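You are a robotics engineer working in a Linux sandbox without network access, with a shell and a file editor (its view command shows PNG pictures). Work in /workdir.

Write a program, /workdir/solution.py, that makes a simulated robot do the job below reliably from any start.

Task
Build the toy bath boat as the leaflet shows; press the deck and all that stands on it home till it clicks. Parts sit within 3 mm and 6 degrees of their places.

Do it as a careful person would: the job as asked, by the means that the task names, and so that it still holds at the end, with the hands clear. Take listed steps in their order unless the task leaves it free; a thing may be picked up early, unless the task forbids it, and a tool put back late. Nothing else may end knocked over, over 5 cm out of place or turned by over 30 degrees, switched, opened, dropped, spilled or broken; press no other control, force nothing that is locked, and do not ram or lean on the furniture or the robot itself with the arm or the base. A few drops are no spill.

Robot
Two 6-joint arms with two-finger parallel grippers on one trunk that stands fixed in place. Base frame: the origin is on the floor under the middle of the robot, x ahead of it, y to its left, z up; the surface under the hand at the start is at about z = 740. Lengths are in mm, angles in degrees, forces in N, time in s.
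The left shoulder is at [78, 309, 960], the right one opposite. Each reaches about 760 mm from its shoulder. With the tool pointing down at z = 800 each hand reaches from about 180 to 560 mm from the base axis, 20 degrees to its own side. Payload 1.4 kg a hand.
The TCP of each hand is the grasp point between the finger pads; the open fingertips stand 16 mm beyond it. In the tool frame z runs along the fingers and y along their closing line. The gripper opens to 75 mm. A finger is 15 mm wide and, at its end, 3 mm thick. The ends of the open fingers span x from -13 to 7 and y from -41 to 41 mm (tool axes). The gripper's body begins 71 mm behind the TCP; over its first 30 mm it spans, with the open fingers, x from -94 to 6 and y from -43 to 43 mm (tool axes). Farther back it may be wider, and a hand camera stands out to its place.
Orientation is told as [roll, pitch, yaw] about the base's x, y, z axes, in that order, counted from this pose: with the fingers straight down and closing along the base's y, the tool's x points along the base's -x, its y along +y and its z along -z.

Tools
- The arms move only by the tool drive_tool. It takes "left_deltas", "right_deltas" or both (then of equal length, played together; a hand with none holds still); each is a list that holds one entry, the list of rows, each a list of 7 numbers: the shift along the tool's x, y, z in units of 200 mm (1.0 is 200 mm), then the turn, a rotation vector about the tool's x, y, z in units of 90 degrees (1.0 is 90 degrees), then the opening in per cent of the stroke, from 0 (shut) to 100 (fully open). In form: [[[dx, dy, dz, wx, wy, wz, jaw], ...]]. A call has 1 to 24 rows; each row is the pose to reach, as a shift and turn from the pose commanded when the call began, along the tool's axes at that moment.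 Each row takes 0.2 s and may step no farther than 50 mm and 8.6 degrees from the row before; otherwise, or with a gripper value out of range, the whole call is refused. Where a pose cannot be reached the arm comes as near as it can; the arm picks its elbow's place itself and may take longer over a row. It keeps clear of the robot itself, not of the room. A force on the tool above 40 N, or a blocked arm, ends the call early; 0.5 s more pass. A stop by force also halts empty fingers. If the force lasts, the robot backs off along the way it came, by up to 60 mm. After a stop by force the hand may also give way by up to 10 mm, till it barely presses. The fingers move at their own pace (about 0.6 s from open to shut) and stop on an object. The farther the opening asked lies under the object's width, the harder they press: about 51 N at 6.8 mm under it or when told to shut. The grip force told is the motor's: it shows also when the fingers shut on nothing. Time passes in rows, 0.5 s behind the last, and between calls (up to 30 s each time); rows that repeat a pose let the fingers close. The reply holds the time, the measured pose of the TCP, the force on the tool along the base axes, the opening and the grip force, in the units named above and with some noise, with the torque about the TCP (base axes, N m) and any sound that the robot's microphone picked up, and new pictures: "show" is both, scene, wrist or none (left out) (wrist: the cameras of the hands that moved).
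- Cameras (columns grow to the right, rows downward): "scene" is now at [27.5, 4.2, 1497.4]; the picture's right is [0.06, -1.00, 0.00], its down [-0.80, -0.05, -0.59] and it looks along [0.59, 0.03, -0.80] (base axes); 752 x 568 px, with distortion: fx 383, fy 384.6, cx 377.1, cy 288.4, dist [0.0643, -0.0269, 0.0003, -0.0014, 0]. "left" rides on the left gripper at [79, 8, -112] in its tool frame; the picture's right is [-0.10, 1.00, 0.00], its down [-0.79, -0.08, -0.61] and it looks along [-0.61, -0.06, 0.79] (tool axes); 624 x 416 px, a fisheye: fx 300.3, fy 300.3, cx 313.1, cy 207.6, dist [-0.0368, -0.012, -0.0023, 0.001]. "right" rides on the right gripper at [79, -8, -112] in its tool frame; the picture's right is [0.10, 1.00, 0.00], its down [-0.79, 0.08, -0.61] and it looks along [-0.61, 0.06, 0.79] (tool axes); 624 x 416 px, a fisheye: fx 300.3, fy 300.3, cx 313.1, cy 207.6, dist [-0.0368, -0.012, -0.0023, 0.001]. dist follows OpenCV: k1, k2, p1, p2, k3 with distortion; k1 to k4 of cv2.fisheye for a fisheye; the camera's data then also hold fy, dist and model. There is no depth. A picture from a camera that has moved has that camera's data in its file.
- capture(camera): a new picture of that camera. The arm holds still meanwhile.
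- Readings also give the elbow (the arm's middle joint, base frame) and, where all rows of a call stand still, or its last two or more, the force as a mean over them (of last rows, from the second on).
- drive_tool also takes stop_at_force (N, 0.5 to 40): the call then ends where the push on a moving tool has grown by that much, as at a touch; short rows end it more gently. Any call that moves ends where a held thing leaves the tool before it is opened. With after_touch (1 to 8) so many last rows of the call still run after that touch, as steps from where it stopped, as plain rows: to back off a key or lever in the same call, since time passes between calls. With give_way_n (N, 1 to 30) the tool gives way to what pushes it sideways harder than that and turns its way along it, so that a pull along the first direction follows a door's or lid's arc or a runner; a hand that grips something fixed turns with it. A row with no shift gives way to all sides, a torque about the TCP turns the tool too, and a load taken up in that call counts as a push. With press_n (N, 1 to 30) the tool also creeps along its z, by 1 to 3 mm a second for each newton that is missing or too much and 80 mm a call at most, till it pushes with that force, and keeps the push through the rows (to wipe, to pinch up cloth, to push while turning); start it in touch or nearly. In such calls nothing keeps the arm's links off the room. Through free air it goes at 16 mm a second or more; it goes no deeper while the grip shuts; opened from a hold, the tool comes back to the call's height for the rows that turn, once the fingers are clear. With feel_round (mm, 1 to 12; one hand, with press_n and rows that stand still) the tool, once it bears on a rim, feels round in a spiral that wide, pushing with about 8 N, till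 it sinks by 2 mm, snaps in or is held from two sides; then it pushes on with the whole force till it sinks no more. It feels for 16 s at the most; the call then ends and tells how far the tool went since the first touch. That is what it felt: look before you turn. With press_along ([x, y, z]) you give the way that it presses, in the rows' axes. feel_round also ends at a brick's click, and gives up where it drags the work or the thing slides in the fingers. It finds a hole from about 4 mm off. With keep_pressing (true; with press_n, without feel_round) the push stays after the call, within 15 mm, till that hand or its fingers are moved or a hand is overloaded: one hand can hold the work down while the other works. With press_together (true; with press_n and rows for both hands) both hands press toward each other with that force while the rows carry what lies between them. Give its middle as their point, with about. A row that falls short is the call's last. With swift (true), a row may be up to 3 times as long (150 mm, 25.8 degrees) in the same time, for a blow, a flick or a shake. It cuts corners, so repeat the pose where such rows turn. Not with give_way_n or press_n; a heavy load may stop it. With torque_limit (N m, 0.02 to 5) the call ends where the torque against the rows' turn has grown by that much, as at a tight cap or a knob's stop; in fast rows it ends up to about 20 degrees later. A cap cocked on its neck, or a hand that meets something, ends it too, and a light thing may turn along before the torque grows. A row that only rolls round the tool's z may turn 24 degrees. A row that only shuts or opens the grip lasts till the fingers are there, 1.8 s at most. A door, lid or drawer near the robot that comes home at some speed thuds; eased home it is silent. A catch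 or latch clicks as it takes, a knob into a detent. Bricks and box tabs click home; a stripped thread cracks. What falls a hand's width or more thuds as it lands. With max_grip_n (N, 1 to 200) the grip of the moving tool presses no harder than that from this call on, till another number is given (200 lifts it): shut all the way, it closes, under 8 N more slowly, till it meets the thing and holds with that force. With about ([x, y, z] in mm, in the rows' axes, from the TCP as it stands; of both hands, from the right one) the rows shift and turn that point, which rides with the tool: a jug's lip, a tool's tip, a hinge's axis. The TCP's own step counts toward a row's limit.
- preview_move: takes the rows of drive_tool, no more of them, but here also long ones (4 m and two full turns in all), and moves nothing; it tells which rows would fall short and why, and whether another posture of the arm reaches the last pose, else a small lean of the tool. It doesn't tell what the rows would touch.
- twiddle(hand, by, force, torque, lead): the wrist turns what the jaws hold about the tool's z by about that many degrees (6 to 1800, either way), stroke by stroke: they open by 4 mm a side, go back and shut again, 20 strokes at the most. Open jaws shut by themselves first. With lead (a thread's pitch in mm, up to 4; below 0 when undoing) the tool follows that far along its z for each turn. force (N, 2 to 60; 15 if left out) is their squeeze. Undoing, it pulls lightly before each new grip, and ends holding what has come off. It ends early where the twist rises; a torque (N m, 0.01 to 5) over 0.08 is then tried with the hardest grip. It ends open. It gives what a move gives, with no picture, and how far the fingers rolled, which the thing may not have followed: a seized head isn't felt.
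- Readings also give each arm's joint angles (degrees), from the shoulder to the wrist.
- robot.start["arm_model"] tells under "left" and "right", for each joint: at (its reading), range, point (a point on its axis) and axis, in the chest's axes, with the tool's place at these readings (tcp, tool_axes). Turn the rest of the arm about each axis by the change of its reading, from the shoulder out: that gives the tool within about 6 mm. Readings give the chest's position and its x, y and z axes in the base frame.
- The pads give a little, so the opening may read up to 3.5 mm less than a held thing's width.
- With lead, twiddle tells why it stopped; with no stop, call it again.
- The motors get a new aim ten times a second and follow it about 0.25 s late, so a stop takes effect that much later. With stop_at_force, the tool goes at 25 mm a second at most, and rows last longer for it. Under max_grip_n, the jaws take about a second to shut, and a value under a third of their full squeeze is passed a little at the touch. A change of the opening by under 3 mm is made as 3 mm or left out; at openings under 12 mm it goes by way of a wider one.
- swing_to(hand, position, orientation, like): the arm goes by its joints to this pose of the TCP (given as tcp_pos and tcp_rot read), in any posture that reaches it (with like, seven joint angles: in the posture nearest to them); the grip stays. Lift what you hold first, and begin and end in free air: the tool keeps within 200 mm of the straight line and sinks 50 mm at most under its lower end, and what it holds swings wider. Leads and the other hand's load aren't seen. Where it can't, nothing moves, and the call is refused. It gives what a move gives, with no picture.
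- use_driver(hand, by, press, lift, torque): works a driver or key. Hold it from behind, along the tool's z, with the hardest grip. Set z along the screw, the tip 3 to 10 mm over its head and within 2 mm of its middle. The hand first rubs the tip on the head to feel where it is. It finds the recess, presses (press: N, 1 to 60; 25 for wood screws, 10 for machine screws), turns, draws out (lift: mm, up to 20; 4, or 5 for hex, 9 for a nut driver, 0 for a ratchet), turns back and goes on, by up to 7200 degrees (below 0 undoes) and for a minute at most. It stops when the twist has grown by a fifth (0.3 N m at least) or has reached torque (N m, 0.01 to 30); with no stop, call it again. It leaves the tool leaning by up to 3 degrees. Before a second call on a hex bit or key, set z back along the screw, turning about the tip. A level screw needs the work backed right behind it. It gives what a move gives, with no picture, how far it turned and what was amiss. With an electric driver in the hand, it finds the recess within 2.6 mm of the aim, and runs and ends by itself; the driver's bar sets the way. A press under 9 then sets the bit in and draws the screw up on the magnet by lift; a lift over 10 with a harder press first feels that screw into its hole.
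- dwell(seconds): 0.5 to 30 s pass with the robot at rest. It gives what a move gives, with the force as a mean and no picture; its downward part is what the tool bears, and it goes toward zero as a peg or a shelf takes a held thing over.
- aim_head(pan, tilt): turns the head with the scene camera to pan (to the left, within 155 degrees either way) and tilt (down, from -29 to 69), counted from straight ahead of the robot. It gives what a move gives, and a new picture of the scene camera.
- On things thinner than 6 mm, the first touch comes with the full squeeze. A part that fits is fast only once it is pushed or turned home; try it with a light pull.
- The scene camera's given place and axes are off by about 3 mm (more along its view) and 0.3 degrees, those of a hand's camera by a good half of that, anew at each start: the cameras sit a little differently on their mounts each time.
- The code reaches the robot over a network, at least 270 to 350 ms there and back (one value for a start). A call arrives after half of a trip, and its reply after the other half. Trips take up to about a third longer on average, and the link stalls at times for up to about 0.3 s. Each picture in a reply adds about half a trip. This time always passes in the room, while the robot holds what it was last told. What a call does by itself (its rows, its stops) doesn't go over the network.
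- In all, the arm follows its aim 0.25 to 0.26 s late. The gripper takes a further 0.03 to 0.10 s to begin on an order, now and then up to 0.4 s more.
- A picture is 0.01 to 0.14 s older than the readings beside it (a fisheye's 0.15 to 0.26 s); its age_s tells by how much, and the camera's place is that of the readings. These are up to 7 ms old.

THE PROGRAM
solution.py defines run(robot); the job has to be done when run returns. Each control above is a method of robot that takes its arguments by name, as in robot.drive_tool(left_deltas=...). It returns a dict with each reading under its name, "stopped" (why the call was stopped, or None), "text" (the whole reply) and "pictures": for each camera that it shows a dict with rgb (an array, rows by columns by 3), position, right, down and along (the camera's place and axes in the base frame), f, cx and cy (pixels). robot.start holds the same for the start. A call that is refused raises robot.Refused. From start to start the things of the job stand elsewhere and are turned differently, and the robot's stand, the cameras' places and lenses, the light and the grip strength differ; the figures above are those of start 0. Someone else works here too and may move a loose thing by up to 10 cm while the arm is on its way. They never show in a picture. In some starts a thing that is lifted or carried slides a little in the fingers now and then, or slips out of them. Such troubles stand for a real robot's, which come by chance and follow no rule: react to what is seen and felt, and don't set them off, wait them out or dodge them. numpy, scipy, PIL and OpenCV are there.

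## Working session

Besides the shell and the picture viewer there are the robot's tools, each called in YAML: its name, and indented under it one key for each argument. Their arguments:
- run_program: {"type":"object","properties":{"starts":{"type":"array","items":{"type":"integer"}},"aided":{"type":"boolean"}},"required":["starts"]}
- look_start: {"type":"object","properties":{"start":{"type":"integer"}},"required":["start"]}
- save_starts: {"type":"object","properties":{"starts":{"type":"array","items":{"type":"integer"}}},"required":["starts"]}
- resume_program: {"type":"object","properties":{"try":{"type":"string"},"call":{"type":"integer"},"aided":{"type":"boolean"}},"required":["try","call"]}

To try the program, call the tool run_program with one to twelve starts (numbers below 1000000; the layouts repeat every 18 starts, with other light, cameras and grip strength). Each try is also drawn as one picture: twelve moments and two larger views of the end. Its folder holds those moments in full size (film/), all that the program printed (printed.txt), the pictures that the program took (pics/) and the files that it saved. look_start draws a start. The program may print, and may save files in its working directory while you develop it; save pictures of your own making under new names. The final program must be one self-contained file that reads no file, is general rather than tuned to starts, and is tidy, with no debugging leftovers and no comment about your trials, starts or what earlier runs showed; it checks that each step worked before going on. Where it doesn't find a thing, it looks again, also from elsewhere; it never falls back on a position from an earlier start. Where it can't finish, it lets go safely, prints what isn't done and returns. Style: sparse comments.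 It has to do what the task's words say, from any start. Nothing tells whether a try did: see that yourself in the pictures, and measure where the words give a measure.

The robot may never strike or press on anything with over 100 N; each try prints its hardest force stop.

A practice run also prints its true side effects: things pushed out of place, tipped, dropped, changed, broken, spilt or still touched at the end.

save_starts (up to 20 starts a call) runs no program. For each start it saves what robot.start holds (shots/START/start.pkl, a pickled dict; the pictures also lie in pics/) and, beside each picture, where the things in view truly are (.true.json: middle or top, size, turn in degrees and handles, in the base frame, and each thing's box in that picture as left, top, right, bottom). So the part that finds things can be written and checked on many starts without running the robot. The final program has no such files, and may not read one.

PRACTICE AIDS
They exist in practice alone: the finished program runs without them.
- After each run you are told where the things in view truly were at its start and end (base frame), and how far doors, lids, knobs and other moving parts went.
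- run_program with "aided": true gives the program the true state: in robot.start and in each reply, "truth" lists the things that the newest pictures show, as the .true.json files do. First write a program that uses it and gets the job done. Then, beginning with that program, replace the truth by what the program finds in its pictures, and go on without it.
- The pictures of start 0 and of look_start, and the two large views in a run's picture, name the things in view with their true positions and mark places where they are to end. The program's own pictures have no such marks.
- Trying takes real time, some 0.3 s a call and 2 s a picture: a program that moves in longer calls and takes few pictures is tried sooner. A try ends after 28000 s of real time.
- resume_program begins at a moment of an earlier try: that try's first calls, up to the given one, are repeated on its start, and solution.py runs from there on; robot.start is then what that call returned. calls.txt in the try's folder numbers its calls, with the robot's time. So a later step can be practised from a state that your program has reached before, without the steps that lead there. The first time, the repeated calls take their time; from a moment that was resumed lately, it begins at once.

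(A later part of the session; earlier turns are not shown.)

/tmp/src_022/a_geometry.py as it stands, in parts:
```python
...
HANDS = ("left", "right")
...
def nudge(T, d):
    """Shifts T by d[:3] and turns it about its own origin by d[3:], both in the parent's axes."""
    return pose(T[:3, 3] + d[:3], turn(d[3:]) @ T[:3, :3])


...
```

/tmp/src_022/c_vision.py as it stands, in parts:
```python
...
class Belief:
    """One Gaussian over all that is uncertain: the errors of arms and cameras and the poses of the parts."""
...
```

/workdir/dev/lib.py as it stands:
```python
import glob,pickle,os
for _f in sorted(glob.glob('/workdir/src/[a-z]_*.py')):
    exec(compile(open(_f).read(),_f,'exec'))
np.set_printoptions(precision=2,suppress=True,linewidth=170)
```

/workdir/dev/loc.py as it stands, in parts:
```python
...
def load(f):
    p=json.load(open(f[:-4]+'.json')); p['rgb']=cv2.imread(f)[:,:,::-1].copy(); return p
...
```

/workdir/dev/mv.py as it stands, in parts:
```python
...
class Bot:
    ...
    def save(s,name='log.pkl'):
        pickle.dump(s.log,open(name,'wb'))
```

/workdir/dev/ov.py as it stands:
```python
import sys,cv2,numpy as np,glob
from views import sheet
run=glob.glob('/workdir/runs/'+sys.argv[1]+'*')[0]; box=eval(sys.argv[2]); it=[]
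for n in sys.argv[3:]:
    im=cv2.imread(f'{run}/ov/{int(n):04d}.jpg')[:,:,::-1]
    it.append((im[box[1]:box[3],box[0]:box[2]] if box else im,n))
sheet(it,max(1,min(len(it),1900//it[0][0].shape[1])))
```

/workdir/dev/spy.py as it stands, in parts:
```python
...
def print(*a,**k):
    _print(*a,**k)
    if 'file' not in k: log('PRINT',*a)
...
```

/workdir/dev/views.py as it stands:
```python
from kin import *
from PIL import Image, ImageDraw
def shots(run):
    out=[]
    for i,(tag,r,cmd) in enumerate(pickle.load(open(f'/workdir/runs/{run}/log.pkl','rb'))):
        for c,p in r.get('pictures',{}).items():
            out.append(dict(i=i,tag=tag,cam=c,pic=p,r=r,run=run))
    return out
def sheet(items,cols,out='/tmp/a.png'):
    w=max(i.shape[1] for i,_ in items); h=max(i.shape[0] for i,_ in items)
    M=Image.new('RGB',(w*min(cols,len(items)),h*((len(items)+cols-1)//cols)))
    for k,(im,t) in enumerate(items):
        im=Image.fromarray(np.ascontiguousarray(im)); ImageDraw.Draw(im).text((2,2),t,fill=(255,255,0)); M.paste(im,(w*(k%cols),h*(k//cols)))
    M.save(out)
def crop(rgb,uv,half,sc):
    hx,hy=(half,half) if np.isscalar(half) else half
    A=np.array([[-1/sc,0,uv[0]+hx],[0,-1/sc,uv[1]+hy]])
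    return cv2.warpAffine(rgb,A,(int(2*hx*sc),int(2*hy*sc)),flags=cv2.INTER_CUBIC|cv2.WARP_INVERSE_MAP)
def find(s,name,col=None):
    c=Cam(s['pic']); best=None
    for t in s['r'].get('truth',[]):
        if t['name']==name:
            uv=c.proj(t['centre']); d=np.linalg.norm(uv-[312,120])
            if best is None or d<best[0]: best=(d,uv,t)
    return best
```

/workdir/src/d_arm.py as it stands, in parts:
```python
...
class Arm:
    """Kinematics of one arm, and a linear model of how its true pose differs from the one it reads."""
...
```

View /tmp/a.png

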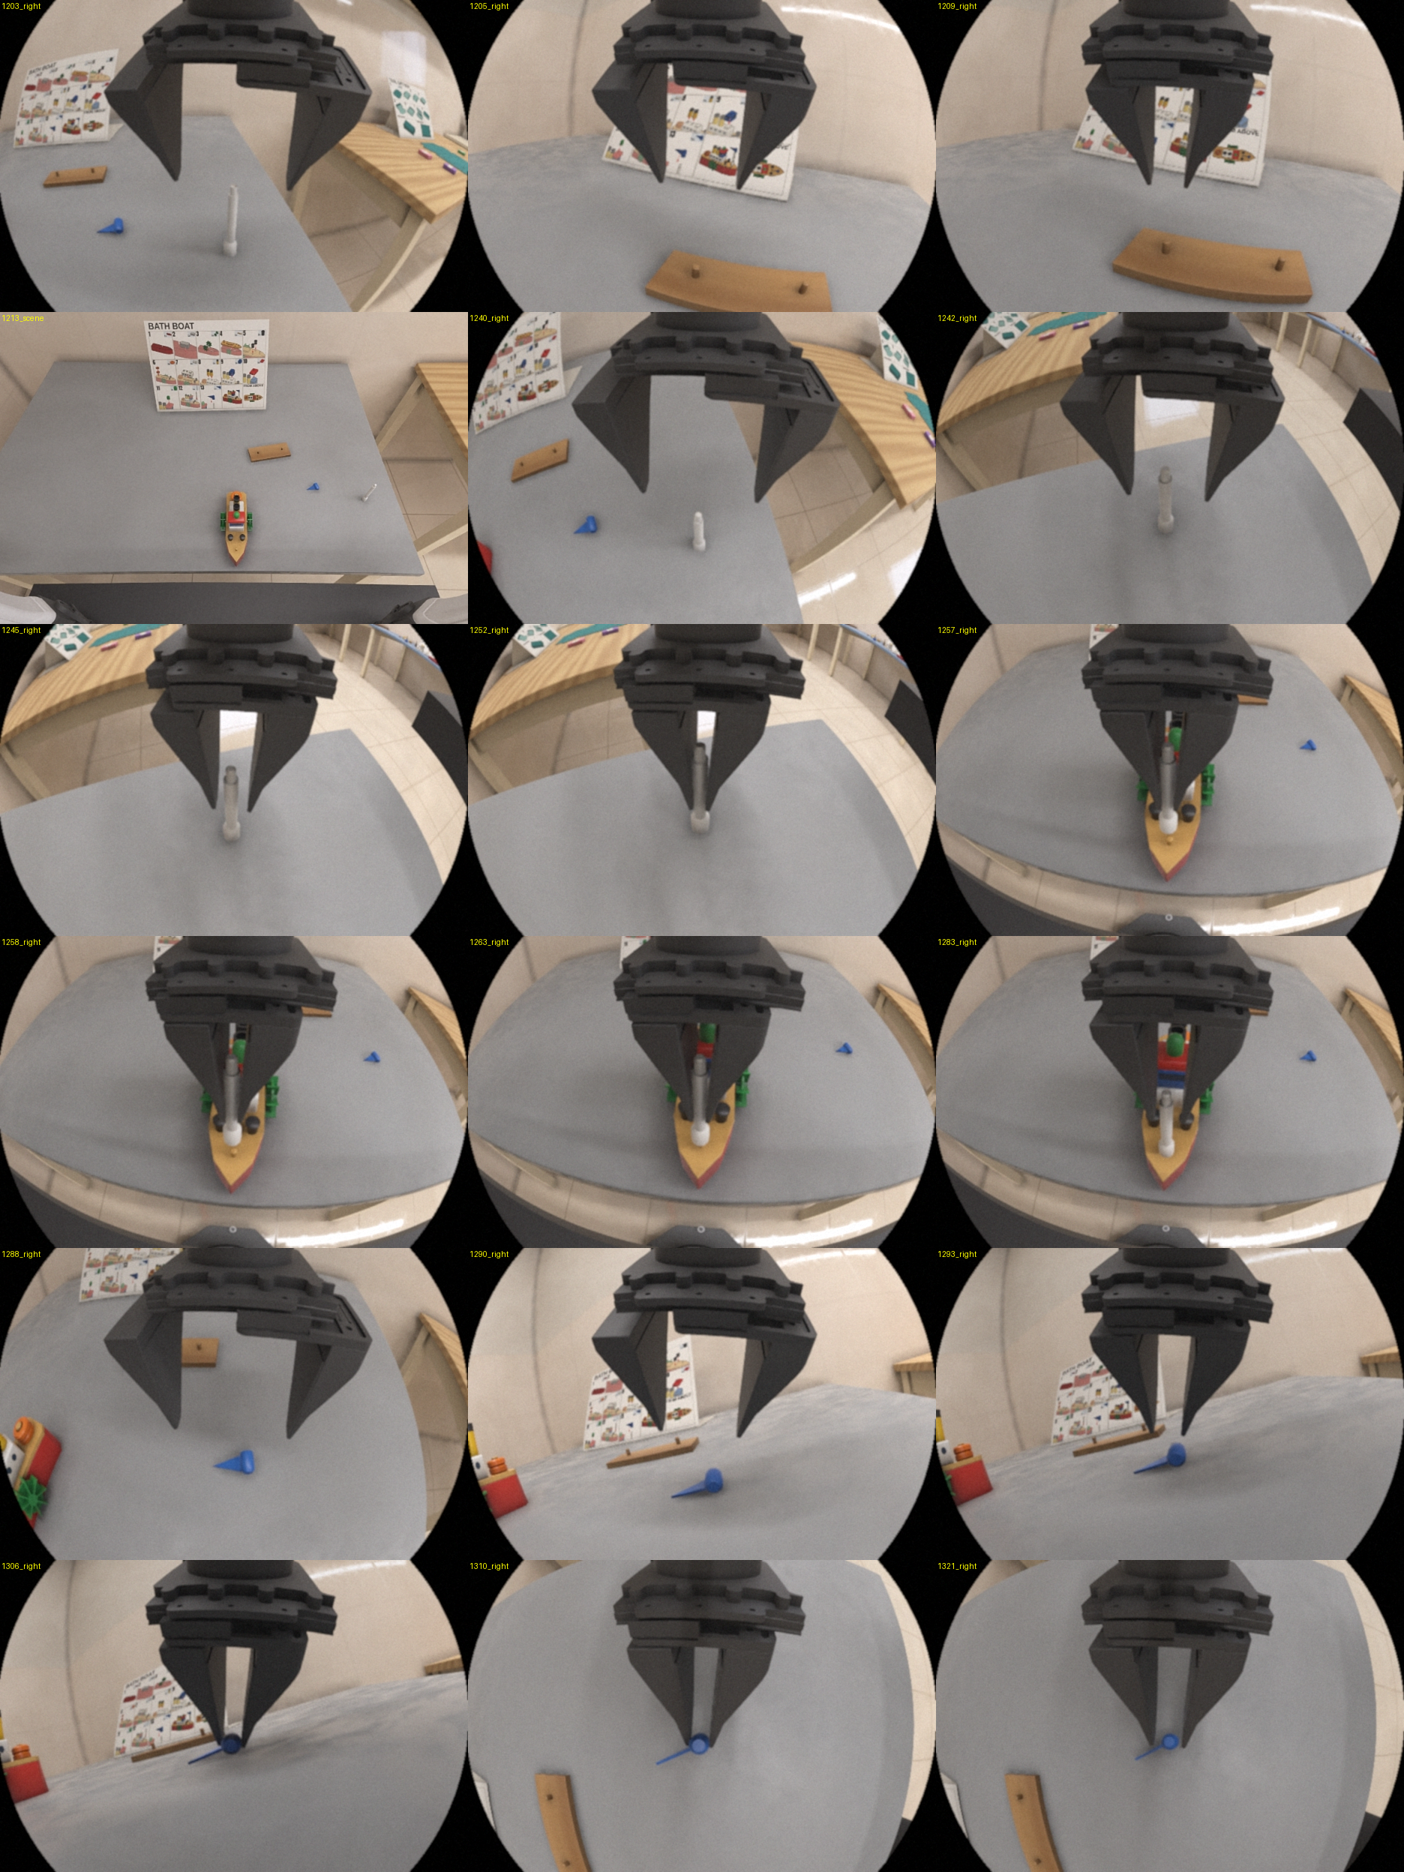

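run_program:
  starts: [201]
  aided: true

```text
start 201: the program ran to its end; ended at 2194 s after 1285 calls; force stops 0; side effects: none; picture: runs/025_start201/film.png
truly, at the start (base frame, mm): red boat hull middle [353.0, 207.0, 760.0], turned -160.0 degrees; steel ballast block middle [507.0, 556.0, 749.0], turned 69.0 degrees; green paddle axle middle [508.0, 414.0, 765.0], turned -129.0 degrees; orange life ring middle [680.0, 62.0, 744.0], turned 81.0 degrees; orange life ring middle [425.0, 493.0, 744.0], turned 93.0 degrees; beige boat deck middle [515.0, 73.0, 757.0], turned -96.0 degrees; black bollard middle [566.0, 228.0, 748.0], turned 45.0 degrees; black bollard middle [439.0, 308.0, 748.0], turned 149.0 degrees; white cabin middle [405.0, -8.0, 758.0], turned -80.0 degrees; blue wheelhouse middle [503.0, -111.0, 753.0], turned 85.0 degrees; red roof middle [624.0, 195.0, 749.0], turned 91.0 degrees; green beacon middle [581.0, -264.0, 749.0], turned -166.0 degrees; white mast middle [608.0, -76.0, 795.0], turned -81.0 degrees; blue pennant middle [470.0, -245.0, 744.0], turned -74.0 degrees; yellow smokestack middle [758.0, 71.0, 749.0], turned 42.0 degrees; yellow smokestack middle [425.0, -124.0, 749.0], turned 16.0 degrees
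truly, at the end (base frame, mm): red boat hull middle [327.0, -1.0, 760.0], turned 180.0 degrees; green paddle axle middle [342.0, 0.0, 769.0], turned -179.0 degrees; orange life ring middle [407.0, -1.0, 800.0], turned -162.0 degrees; beige boat deck middle [327.0, -1.0, 790.0], turned 180.0 degrees; black bollard middle [286.0, 16.0, 794.0], turned -51.0 degrees; black bollard middle [285.0, -16.0, 794.0], turned -126.0 degrees; white cabin middle [345.0, -1.0, 804.0], turned 179.0 degrees; blue wheelhouse middle [321.0, -1.0, 830.0], turned 179.0 degrees; red roof middle [321.0, -1.0, 850.0], turned -1.0 degrees; green beacon middle [321.0, -1.0, 860.0], turned 91.0 degrees; white mast middle [256.0, 0.0, 831.0], turned -124.0 degrees; blue pennant middle [269.0, 0.0, 877.0], turned 180.0 degrees; yellow smokestack middle [349.0, -1.0, 834.0], turned -120.0 degrees; yellow smokestack middle [373.0, -1.0, 834.0], turned 174.0 degrees
Setback: the pennant is not where it seemed
Setback: the pennant is not where it seemed
The boat is built.
```

```bash
cd /workdir && grep -A200 "STEP mast" runs/025_start201/log.txt | grep -v -E "settle|press|lower" | cut -c1-230 | head -90
```

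```text
STEP mast call 1073 t 1796.7
  look 1076 scene hull=0.7 boll=0.2 boll=0.1 
INSPECT mast call 1076 [609.8 -77.4 795.2]
  look 1078 hand  
  found 1078 mast [609.8 -77.4 795.2] up [-0.  0.  1.] support None  true-est [-1.8  1.4 -0.2] tilt 0 yaw -81.0/103
PICK mast call 1078 t=1812.3 right at[609.8 -77.4 795.2] z-axis[ 0.6  0.2 -0.8] q[22. 55. 71. 13. 91.  2.] hold(0, 0, 46) pad(0.0, 0.0, 5.5) open 21.4 -> [ 470. -400.  740.] up[0. 0. 1.] q[-23.  33. 113.  12.  56. -53.]
  look 1080 hand  
  look 1084 hand  
  look 1092 hand mast*=0.8  held [-0.9  0.1 -1.7 -0.2  0.1  0. ] sd[0.3 0.2 0.5 1.8 0.6 2.1] true-est [-0.8  0.9 -0.7] tilt 0 yaw -81.0/102
  width 8.0
  look 1095 hand hull=0.0 axle=0.0 deck=0.0 boll=0.0 boll=0.0 ring=0.0 ring=0.0 cabi=0.0 stac=0.0 stac=0.0 whee=0.0 roof=0.0 beac=0.0 mast*=0.0 penn=0.0 boar=0.0  held [-0.9  0.1 -1.7 -0.2  0.1  0. ] sd[0.3 0.2 0.5 1.8 0.6 2.1] tr
  look 1096 hand hull=0.9 ring=0.4 mast*=0.9  held [-1.   0.1 -1.6 -0.2  0.1  0.1] sd[0.3 0.1 0.4 1.7 0.6 2.1] true-est [ 0.9  3.8 -0.6] tilt 0 yaw -63.0/120
  look 1107 hand hull=0.9 boll=0.5 
INSPECT mast call 1107 [ 472.9 -400.9  785. ]
  look 1109 hand  
  found 1109 mast [ 474.  -400.4  785. ] up [-0. -0.  1.] support 0.67  true-est [ 1.   2.4 -0. ] tilt 0 yaw -63.0/120
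PICK mast call 1109 t=1855.5 right at[ 474.  -400.4  785. ] z-axis[ 0.  0. -1.] q[ -8.  47.  82.  51.  90. -68.] hold(0, 0, 46) pad(0.0, 0.0, 5.5) open 21.4 -> [255.1   0.  786.5] up[0. 0. 1.] q[51. 31. 98. 51. 90. 51.]
  look 1111 hand hull=0.9 boll=0.4 ring=0.5 
  look 1114 hand hull=0.0 axle=0.0 deck=0.0 boll=0.0 boll=0.0 ring=0.0 ring=0.0 cabi=0.0 stac=0.0 stac=0.0 whee=0.0 roof=0.0 beac=0.0 mast=0.0 
  look 1115 hand hull=0.9 axle=0.5 
  look 1121 hand hull=0.9 axle=0.2 mast*=0.6  held [ 0.9  0.1 -0.5 -0.   0.1  0.2] sd[0.6 0.2 0.8 0.2 0.5 2.8] true-est [ 0.5  3.  -0.2] tilt 0 yaw -63.0/120
  width 8.0
FIT mast
  look 1126 hand hull=0.6 axle=0.3 mast*=0.7  held [ 1.6  0.1 -1.1 -0.   0.4  0.4] sd[0.4 0.1 0.7 0.1 0.4 2.8] true-est [ 0.3 -0.6  0.4] tilt 0 yaw -123.0/60
  look 1131 hand hull=0.6 axle=0.3 beac=0.2 mast*=0.7  held [ 1.8  0.1 -1.3 -0.   0.5  0.4] sd[0.4 0.1 0.7 0.1 0.3 2.7] true-est [ 0.5 -0.4  0.1] tilt 0 yaw -124.0/60
   !! call 1147 None ['heard: snap']
  look 1151 hand hull=0.5 boll=0.3 cabi=0.4 
DONE mast support 0.8344431386762341  true-est [ 1.   0.7 -0.2] tilt 0 yaw -124.0/179 hull  true-est [-0.1  0.4 -0.6] tilt 0 yaw 180.0/180
STEP pennant call 1151 t 1916.6
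  look 1154 scene hull=0.7 boll=0.1 boll=0.1 
INSPECT pennant call 1154 [ 469.8 -246.1  744.2]
  look 1156 hand hull=0.9 
  found 1156 pennant [ 469.9 -246.1  744.1] up [0.2 1.  0. ] support 0.0  true-est [ 0.1  1.1 -0.1] tilt 90 yaw -74.0/-74
PICK pennant call 1156 t=1932.7 right at[ 469.9 -246.1  744.1] z-axis[ 0.7  0.4 -0.6] q[ -7.  36. 135. -36.  60.  -0.] hold(0, 0, 14) pad(4.9, 0.0, 14.0) open 18.0 -> [ 461.  -251.   740.8] up[0.  0.1 1. ] q[-11.  59.  80.  54.  5
  look 1158 hand hull=1.0 deck=0.0 ring=0.0 ring=0.0 penn=0.0 boar=0.0 
  look 1162 hand hull=1.0 
  look 1174 hand   held [-0.2  0.  -1.1  0.4  0.8 -0.4] sd[1.1 0.3 1.3 0.6 0.7 0.6] true-est [-0.2  0.7 -0.7] tilt 90 yaw -74.0/-74
  width 12.4
  look 1177 hand   held [-0.2  0.  -1.2  0.4  0.8 -0.4] sd[1.1 0.3 1.3 0.6 0.7 0.6] true-est [-0.   3.7  0.9] tilt 9 yaw -135.0/-135
  look 1189 hand  
INSPECT pennant call 1189 [ 469.8 -239.3  750.5]
  look 1191 hand axle=0.4 
  look 1192 hand axle=0.4 
  look 1194 hand  
PRINT Setback: the pennant is not where it seemed
STEP pennant call 1196 t 1997.7
  look 1197 scene hull=0.7 boll=0.1 boll=0.1 
  found 1197 pennant [ 469.  -236.3  750.5] up [-0.  0.  1.] support 0.91  true-est [-1.   1.3 -0.5] tilt 0 yaw -128.0/-131
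INSPECT pennant call 1197 [ 469.  -236.3  750.5]
  look 1199 hand axle=0.3 
  look 1200 hand axle=0.5 
  look 1202 hand  
PRINT Setback: the pennant is not where it seemed
STEP pennant call 1204 t 2017.3
  look 1205 scene hull=0.7 boll=0.1 boll=0.1 
  look 1207 hand  
  look 1209 hand  
  look 1212 hand  
  look 1214 hand  
  look 1216 hand hull=1.0 
  look 1219 hand hull=0.9 axle=0.4 boll=0.1 mast=0.1 
  rivals pennant ['1.00/1.00/0', '0.73/1.92/180']
  look 1221 hand  
  look 1223 hand  
  look 1225 hand  
  look 1228 hand  
  look 1230 hand  
  look 1232 hand hull=0.9 
  look 1235 hand hull=0.9 axle=0.4 boll=0.0 mast=0.1 
  rivals pennant ['1.00/1.00/0', '0.81/1.47/180', '0.92/2.05/180']
  found 1235 pennant [ 467.7 -237.   750.5] up [-0.  0.  1.] support 1.0  true-est [ 0.3  2.  -0.5] tilt 0 yaw -128.0/-125
INSPECT pennant call 1235 [ 467.7 -237.   750.5]
  look 1238 hand axle=0.3 
  look 1239 hand axle=0.4 
  look 1243 hand  
  rivals pennant ['0.91/1.00/0', '0.66/1.50/180']
  found 1243 pennant [ 468.2 -235.8  750.5] up [-0.  0.  1.] support 0.94  true-est [-0.2  0.8 -0.5] tilt 0 yaw -128.0/-128
PICK pennant call 1243 t=2124.3 right at[ 468.2 -235.8  750.5] z-axis[ 0.  0. -1.] q[ 12.  49.  86.  45.  90. -40.] hold(0, 0, 14) pad(0.0, 0.0, 5.5) open 24.0 -> [255.2   0.6 866.1] up[-0.  0.  1.] q[52. 27. 92. 60. 90. 52.]
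  look 1247 hand  
  look 1251 hand  
  look 1257 hand   held [-0.3  0.   0.  -0.  -0.2 -0.1] sd[1.6 0.3 0.6 0.5 0.6 2.8] true-est [-0.4  0.8 -0.5] tilt 0 yaw -128.0/-128
  width 12.0
FIT pennant
  look 1261 hand   held [-0.3  0.   0.  -0.  -0.2 -0.1] sd[1.6 0.3 0.6 0.5 0.6 2.8] true-est [ 0.1 -0.8 -0.6] tilt 0 yaw 180.0/180
  look 1265 hand   held [-0.3  0.   0.  -0.  -0.2 -0.1] sd[1.6 0.3 0.6 0.5 0.6 2.8] true-est [ 0.6 -0.9 -0.5] tilt 0 yaw 180.0/180
   !! call 1278 None ['heard: snap']
  look 1282 hand  
DONE pennant support None  true-est [-0.3 -0.5  0.4] tilt 0 yaw 180.0/179 hull  true-est [-0.5 -0.4 -0. ] tilt 0 yaw 180.0/179
PRINT The boat is built.
cpu 223.587774997
```

```bash
cd /workdir/dev && python ov.py 025_start201 None 1078 1095 1114 1156 1158 1191 && python -c "
from PIL import Image
im=Image.open('/tmp/a.png'); w,h=im.size; n=6; H=h//n
M=Image.new('RGB',(w*2,H*3))
for k in range(n): M.paste(im.crop((0,k*H,w,(k+1)*H)),((k%2)*w,(k//2)*H))
M.resize((w*2*3//4,H*3*3//4)).save('/tmp/a.png')"; grep -c "hull=0.0" ../runs/02[025]*/log.txt
```

```text
../runs/020_start36/log.txt:0
../runs/020_start37/log.txt:0
../runs/020_start38/log.txt:0
../runs/020_start39/log.txt:1
../runs/020_start40/log.txt:1
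../runs/020_start42/log.txt:0
../runs/020_start44/log.txt:0
../runs/020_start46/log.txt:2
../runs/020_start47/log.txt:0
../runs/020_start48/log.txt:0
../runs/020_start51/log.txt:1
../runs/020_start53/log.txt:0
../runs/022_start54/log.txt:0
../runs/022_start55/log.txt:1
../runs/022_start57/log.txt:0
../runs/022_start58/log.txt:0
../runs/022_start59/log.txt:0
../runs/022_start60/log.txt:0
../runs/022_start61/log.txt:1
../runs/022_start62/log.txt:0
../runs/022_start63/log.txt:0
../runs/022_start67/log.txt:0
../runs/022_start69/log.txt:0
../runs/022_start70/log.txt:0
../runs/025_start201/log.txt:3
```

View /tmp/a.png

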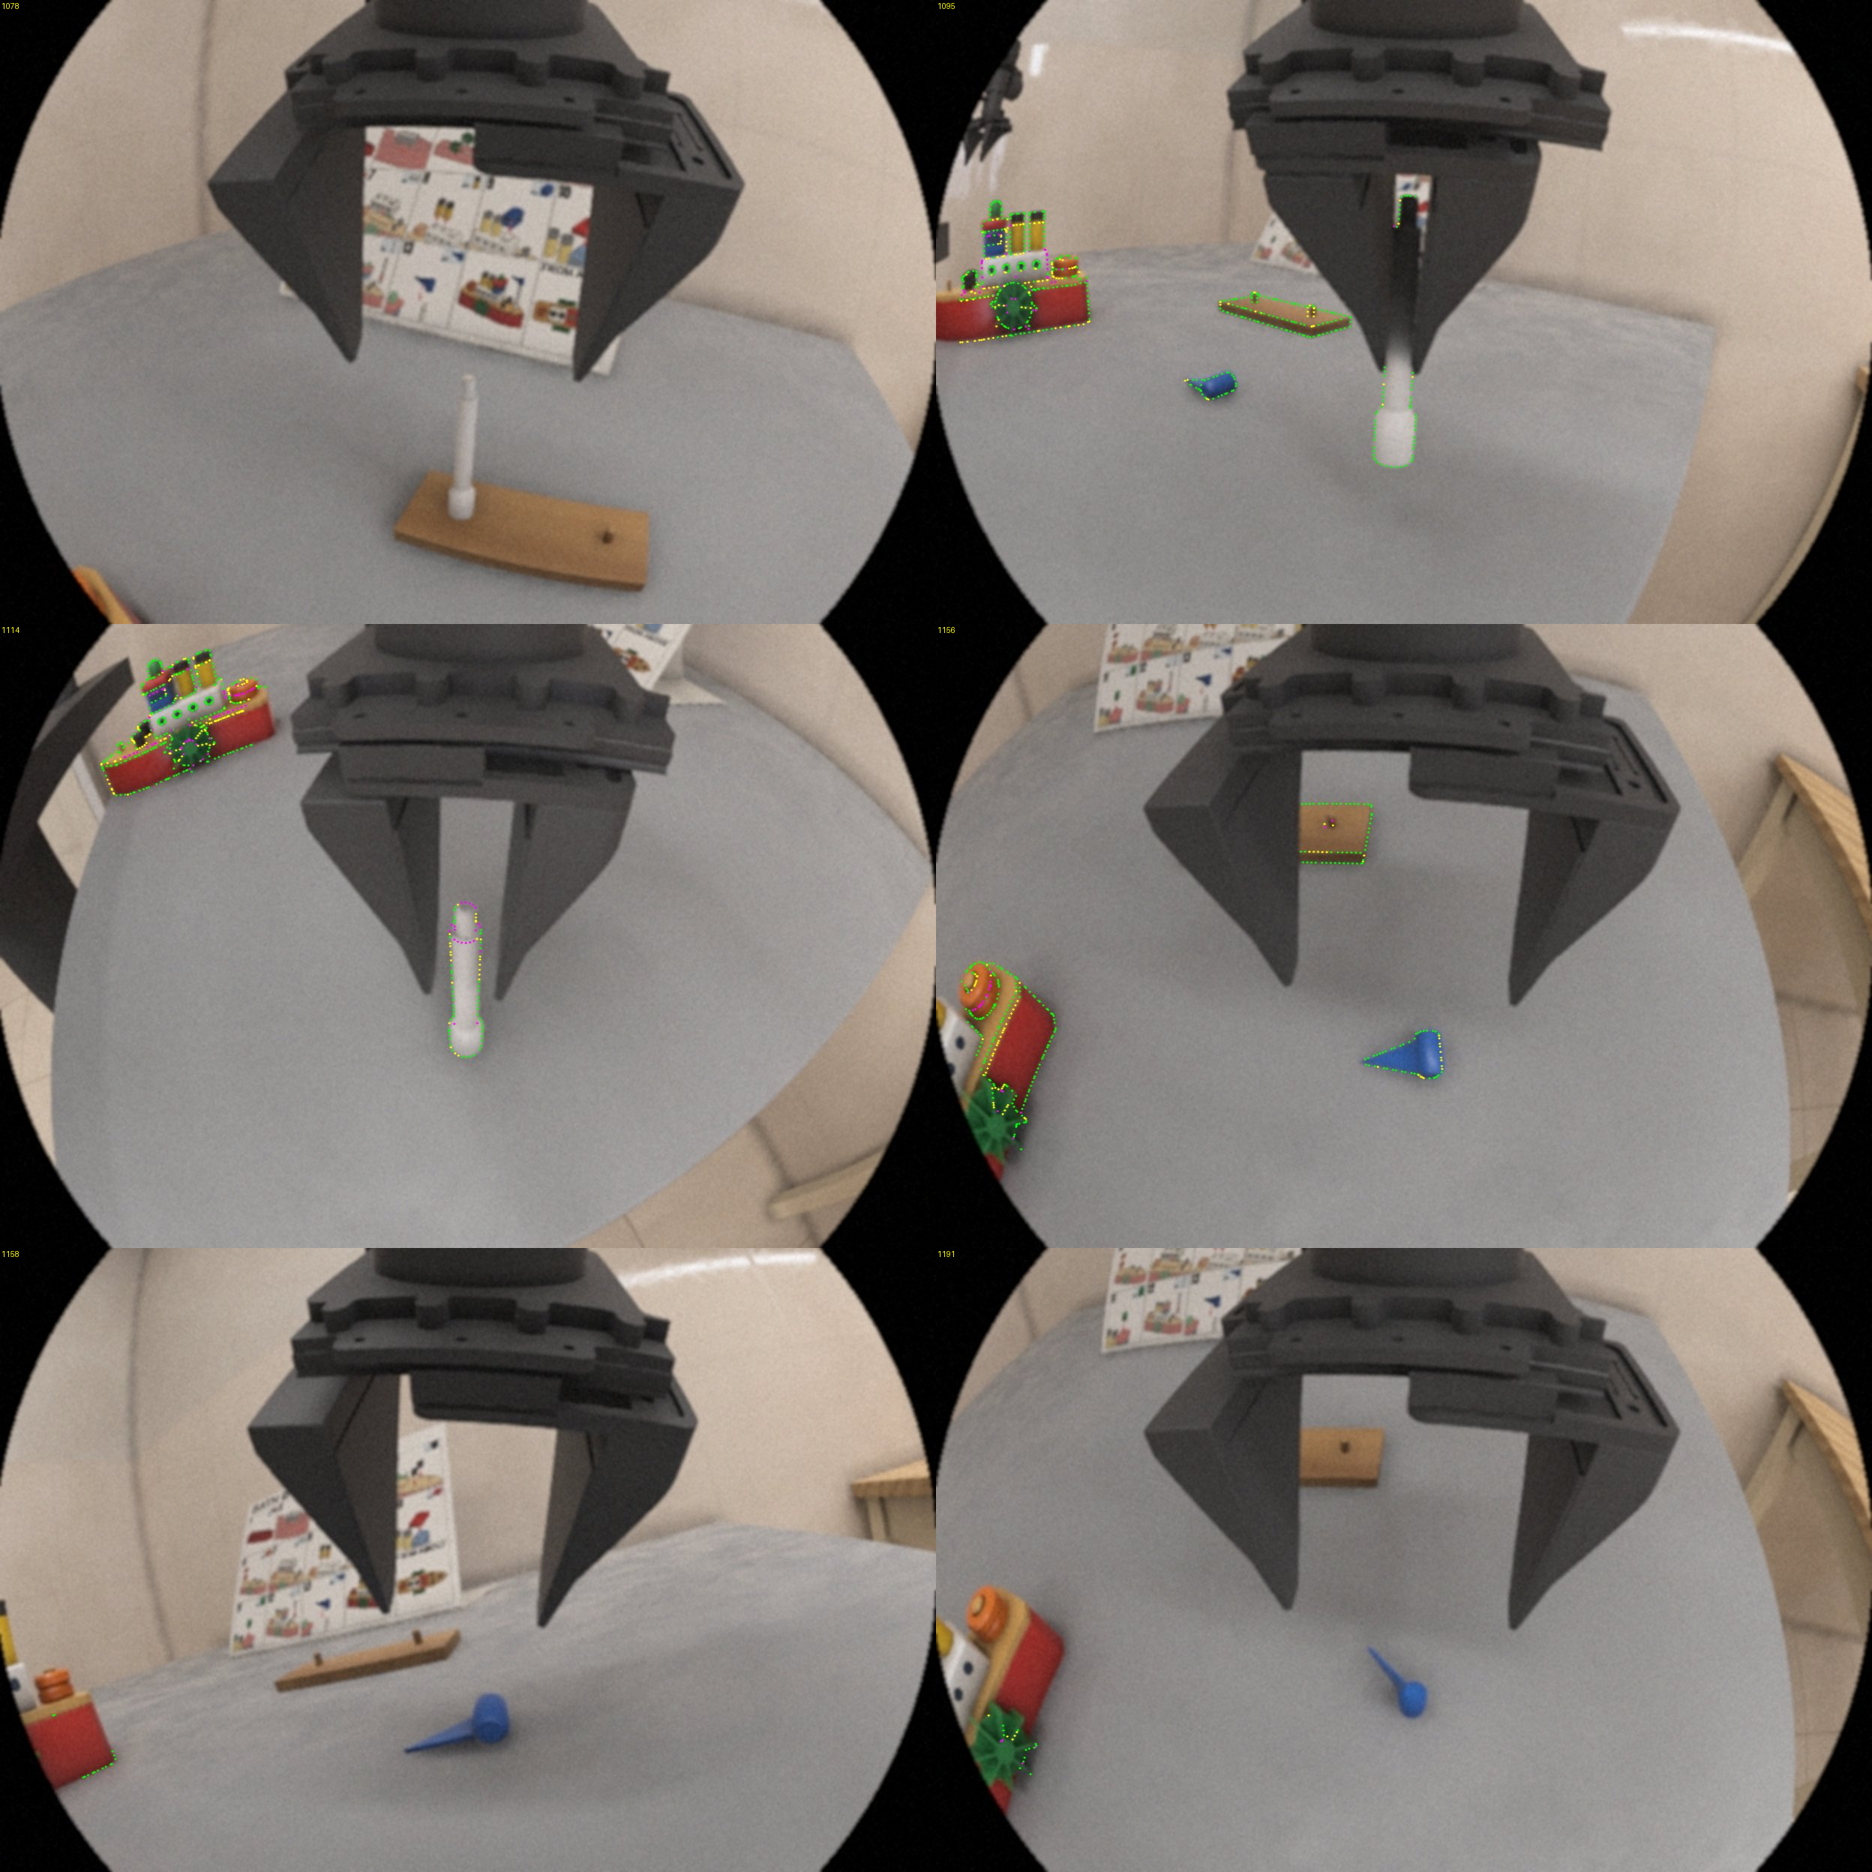

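```bash
cd /workdir/dev && cat > /tmp/t.py <<'E'
import sys,glob; sys.path.insert(0,'/workdir/dev')
from lib import *
np.set_printoptions(precision=1,suppress=True)
b=Belief(); A=[Arm(n,b) for n in HANDS]
def mounts(f):
    d=pickle.load(open(f,'rb')); b.x=d['x']
    return [(d['frames'][3+2*k][0][:3,3],nudge(d['frames'][3+2*k][0],d['x'][a.mount.slots])[:3,3]) for k,a in enumerate(A)]
for f in sorted(glob.glob('/workdir/runs/025_start201/state/*.pkl'),key=lambda f:int(f.split('/')[-1][:-4])): print(f.split('/')[-1],*[m[1] for m in mounts(f)])
for r in sorted(glob.glob('/workdir/runs/02[02]_*')):
    f=sorted(glob.glob(r+'/state/*.pkl'),key=lambda f:int(f.split('/')[-1][:-4]))[-1]; print(r[-11:],*[x for m in mounts(f) for x in m])
E
python /tmp/t.py
```

```text
86.pkl [  80.3    7.5 -113.1] [  81.6   -8.4 -115.1]
156.pkl [  80.4    7.2 -113. ] [  81.6   -8.4 -115.1]
234.pkl [  80.5    7.2 -112.9] [  81.6   -8.4 -115.1]
297.pkl [  80.5    7.2 -113. ] [  81.6   -8.4 -115.1]
345.pkl [  80.6    7.2 -112.9] [  81.6   -8.4 -115.1]
391.pkl [  80.6    7.2 -113. ] [  81.6   -8.4 -115.1]
476.pkl [  80.6    7.2 -112.9] [  81.6   -8.4 -115.1]
521.pkl [  80.6    7.2 -112.9] [  81.6   -8.4 -115.1]
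566.pkl [  80.6    7.2 -112.9] [  81.7   -8.5 -115.1]
668.pkl [  80.6    7.2 -112.9] [  82.    -8.5 -115.2]
878.pkl [  80.6    7.2 -113. ] [  81.9   -8.4 -115.2]
954.pkl [  80.6    7.2 -112.9] [  81.9   -8.4 -115.2]
1029.pkl [  80.6    7.3 -112.9] [  81.9   -8.4 -115.2]
1073.pkl [  80.6    7.3 -112.9] [  82.    -8.5 -115.2]
1151.pkl [  80.6    7.3 -112.9] [  82.    -8.5 -115.2]
1196.pkl [  80.6    7.3 -112.9] [  82.    -8.5 -115.2]
1204.pkl [  80.6    7.3 -112.9] [  82.    -8.5 -115.2]
020_start36 [  78.4    7.1 -112. ] [  77.3    9.6 -108.8] [  79.5   -8.2 -112.5] [  81.4   -7.6 -114.5]
020_start37 [  78.7    8.4 -112.1] [  76.7    8.9 -108.3] [  78.6   -7.4 -112.9] [  81.4   -6.6 -111.7]
020_start38 [  78.6    8.4 -112.3] [  79.6    9.3 -110.6] [  78.3   -7.7 -112.9] [  81.8   -6.8 -111.2]
020_start39 [  78.1    7.5 -111.9] [  78.5    8.8 -109.6] [  79.2   -8.1 -112.9] [  79.1   -9.1 -111.2]
020_start40 [  79.3    8.  -112. ] [  78.3   10.2 -111.4] [  78.5   -7.5 -112.7] [  78.4   -6.9 -112.9]
020_start42 [  79.8    8.5 -112.2] [  80.7    7.9 -111.3] [  78.5   -7.2 -113. ] [  82.    -7.  -113.2]
020_start44 [  78.8    7.2 -112.1] [  75.8    9.4 -109.1] [  79.5   -8.  -112.7] [  81.9   -7.3 -112.1]
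020_start46 [  78.7    7.3 -112.1] [  80.5    6.8 -110.5] [  79.4   -7.6 -112.8] [  77.9   -7.5 -110.4]
020_start47 [  78.4    7.8 -112.1] [  77.5    7.8 -109.4] [  78.3   -8.2 -112.8] [  79.8   -8.9 -112.6]
020_start48 [  78.7    8.6 -112.1] [  82.1    7.9 -112.2] [  78.5   -7.7 -112.9] [  82.3   -8.8 -111.7]
020_start51 [  78.6    8.3 -111.9] [  81.6    9.2 -114.2] [  78.5   -8.  -112.9] [  78.1   -8.9 -110.5]
020_start53 [  79.6    7.6 -112.2] [  78.6    8.8 -110.8] [  79.1   -7.4 -112.6] [  79.7   -7.8 -109.3]
022_start54 [  78.2    8.1 -112. ] [  81.     7.7 -112.6] [  78.7   -8.  -112.9] [  80.8   -6.1 -113. ]
022_start55 [  79.5    8.2 -112.4] [  80.8    9.4 -113.1] [  78.8   -7.3 -113. ] [  79.3   -8.4 -110.9]
022_start57 [  79.9    7.3 -112.1] [  79.8    7.8 -112.9] [  79.1   -7.3 -112.7] [  79.3   -5.9 -111.3]
022_start58 [  78.6    7.9 -112.1] [  78.1    8.1 -112.7] [  79.    -8.3 -112.5] [  81.4   -7.2 -111.9]
022_start59 [  78.8    8.5 -112.2] [  78.7    8.2 -110.3] [  78.4   -7.6 -112.6] [  79.2   -6.9 -110.9]
022_start60 [  78.4    8.  -112. ] [  78.     9.5 -112.5] [  78.8   -7.9 -113. ] [  81.6   -8.7 -109.6]
022_start61 [  79.7    8.2 -112.2] [  77.3   10.3 -111.6] [  78.7   -7.5 -112.7] [  80.4   -6.9 -111.4]
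022_start62 [  78.9    8.2 -112.4] [  79.6    8.  -112.3] [  78.4   -7.6 -112.6] [  76.6   -6.8 -110.5]
022_start63 [  78.5    8.6 -112. ] [  82.6    6.2 -112.7] [  78.5   -8.1 -112.9] [  81.6   -6.  -110.8]
022_start67 [  78.5    7.8 -112.1] [  80.1    8.3 -114.4] [  78.8   -8.2 -112.8] [  79.1   -6.4 -110.5]
022_start69 [  79.6    7.4 -112.2] [  81.3    8.6 -114.7] [  78.7   -7.2 -112.8] [  78.2   -8.3 -110.4]
022_start70 [  78.9    8.5 -111.9] [  77.7    7.1 -109.9] [  78.3   -7.6 -113. ] [  78.5   -6.2 -110.6]
```

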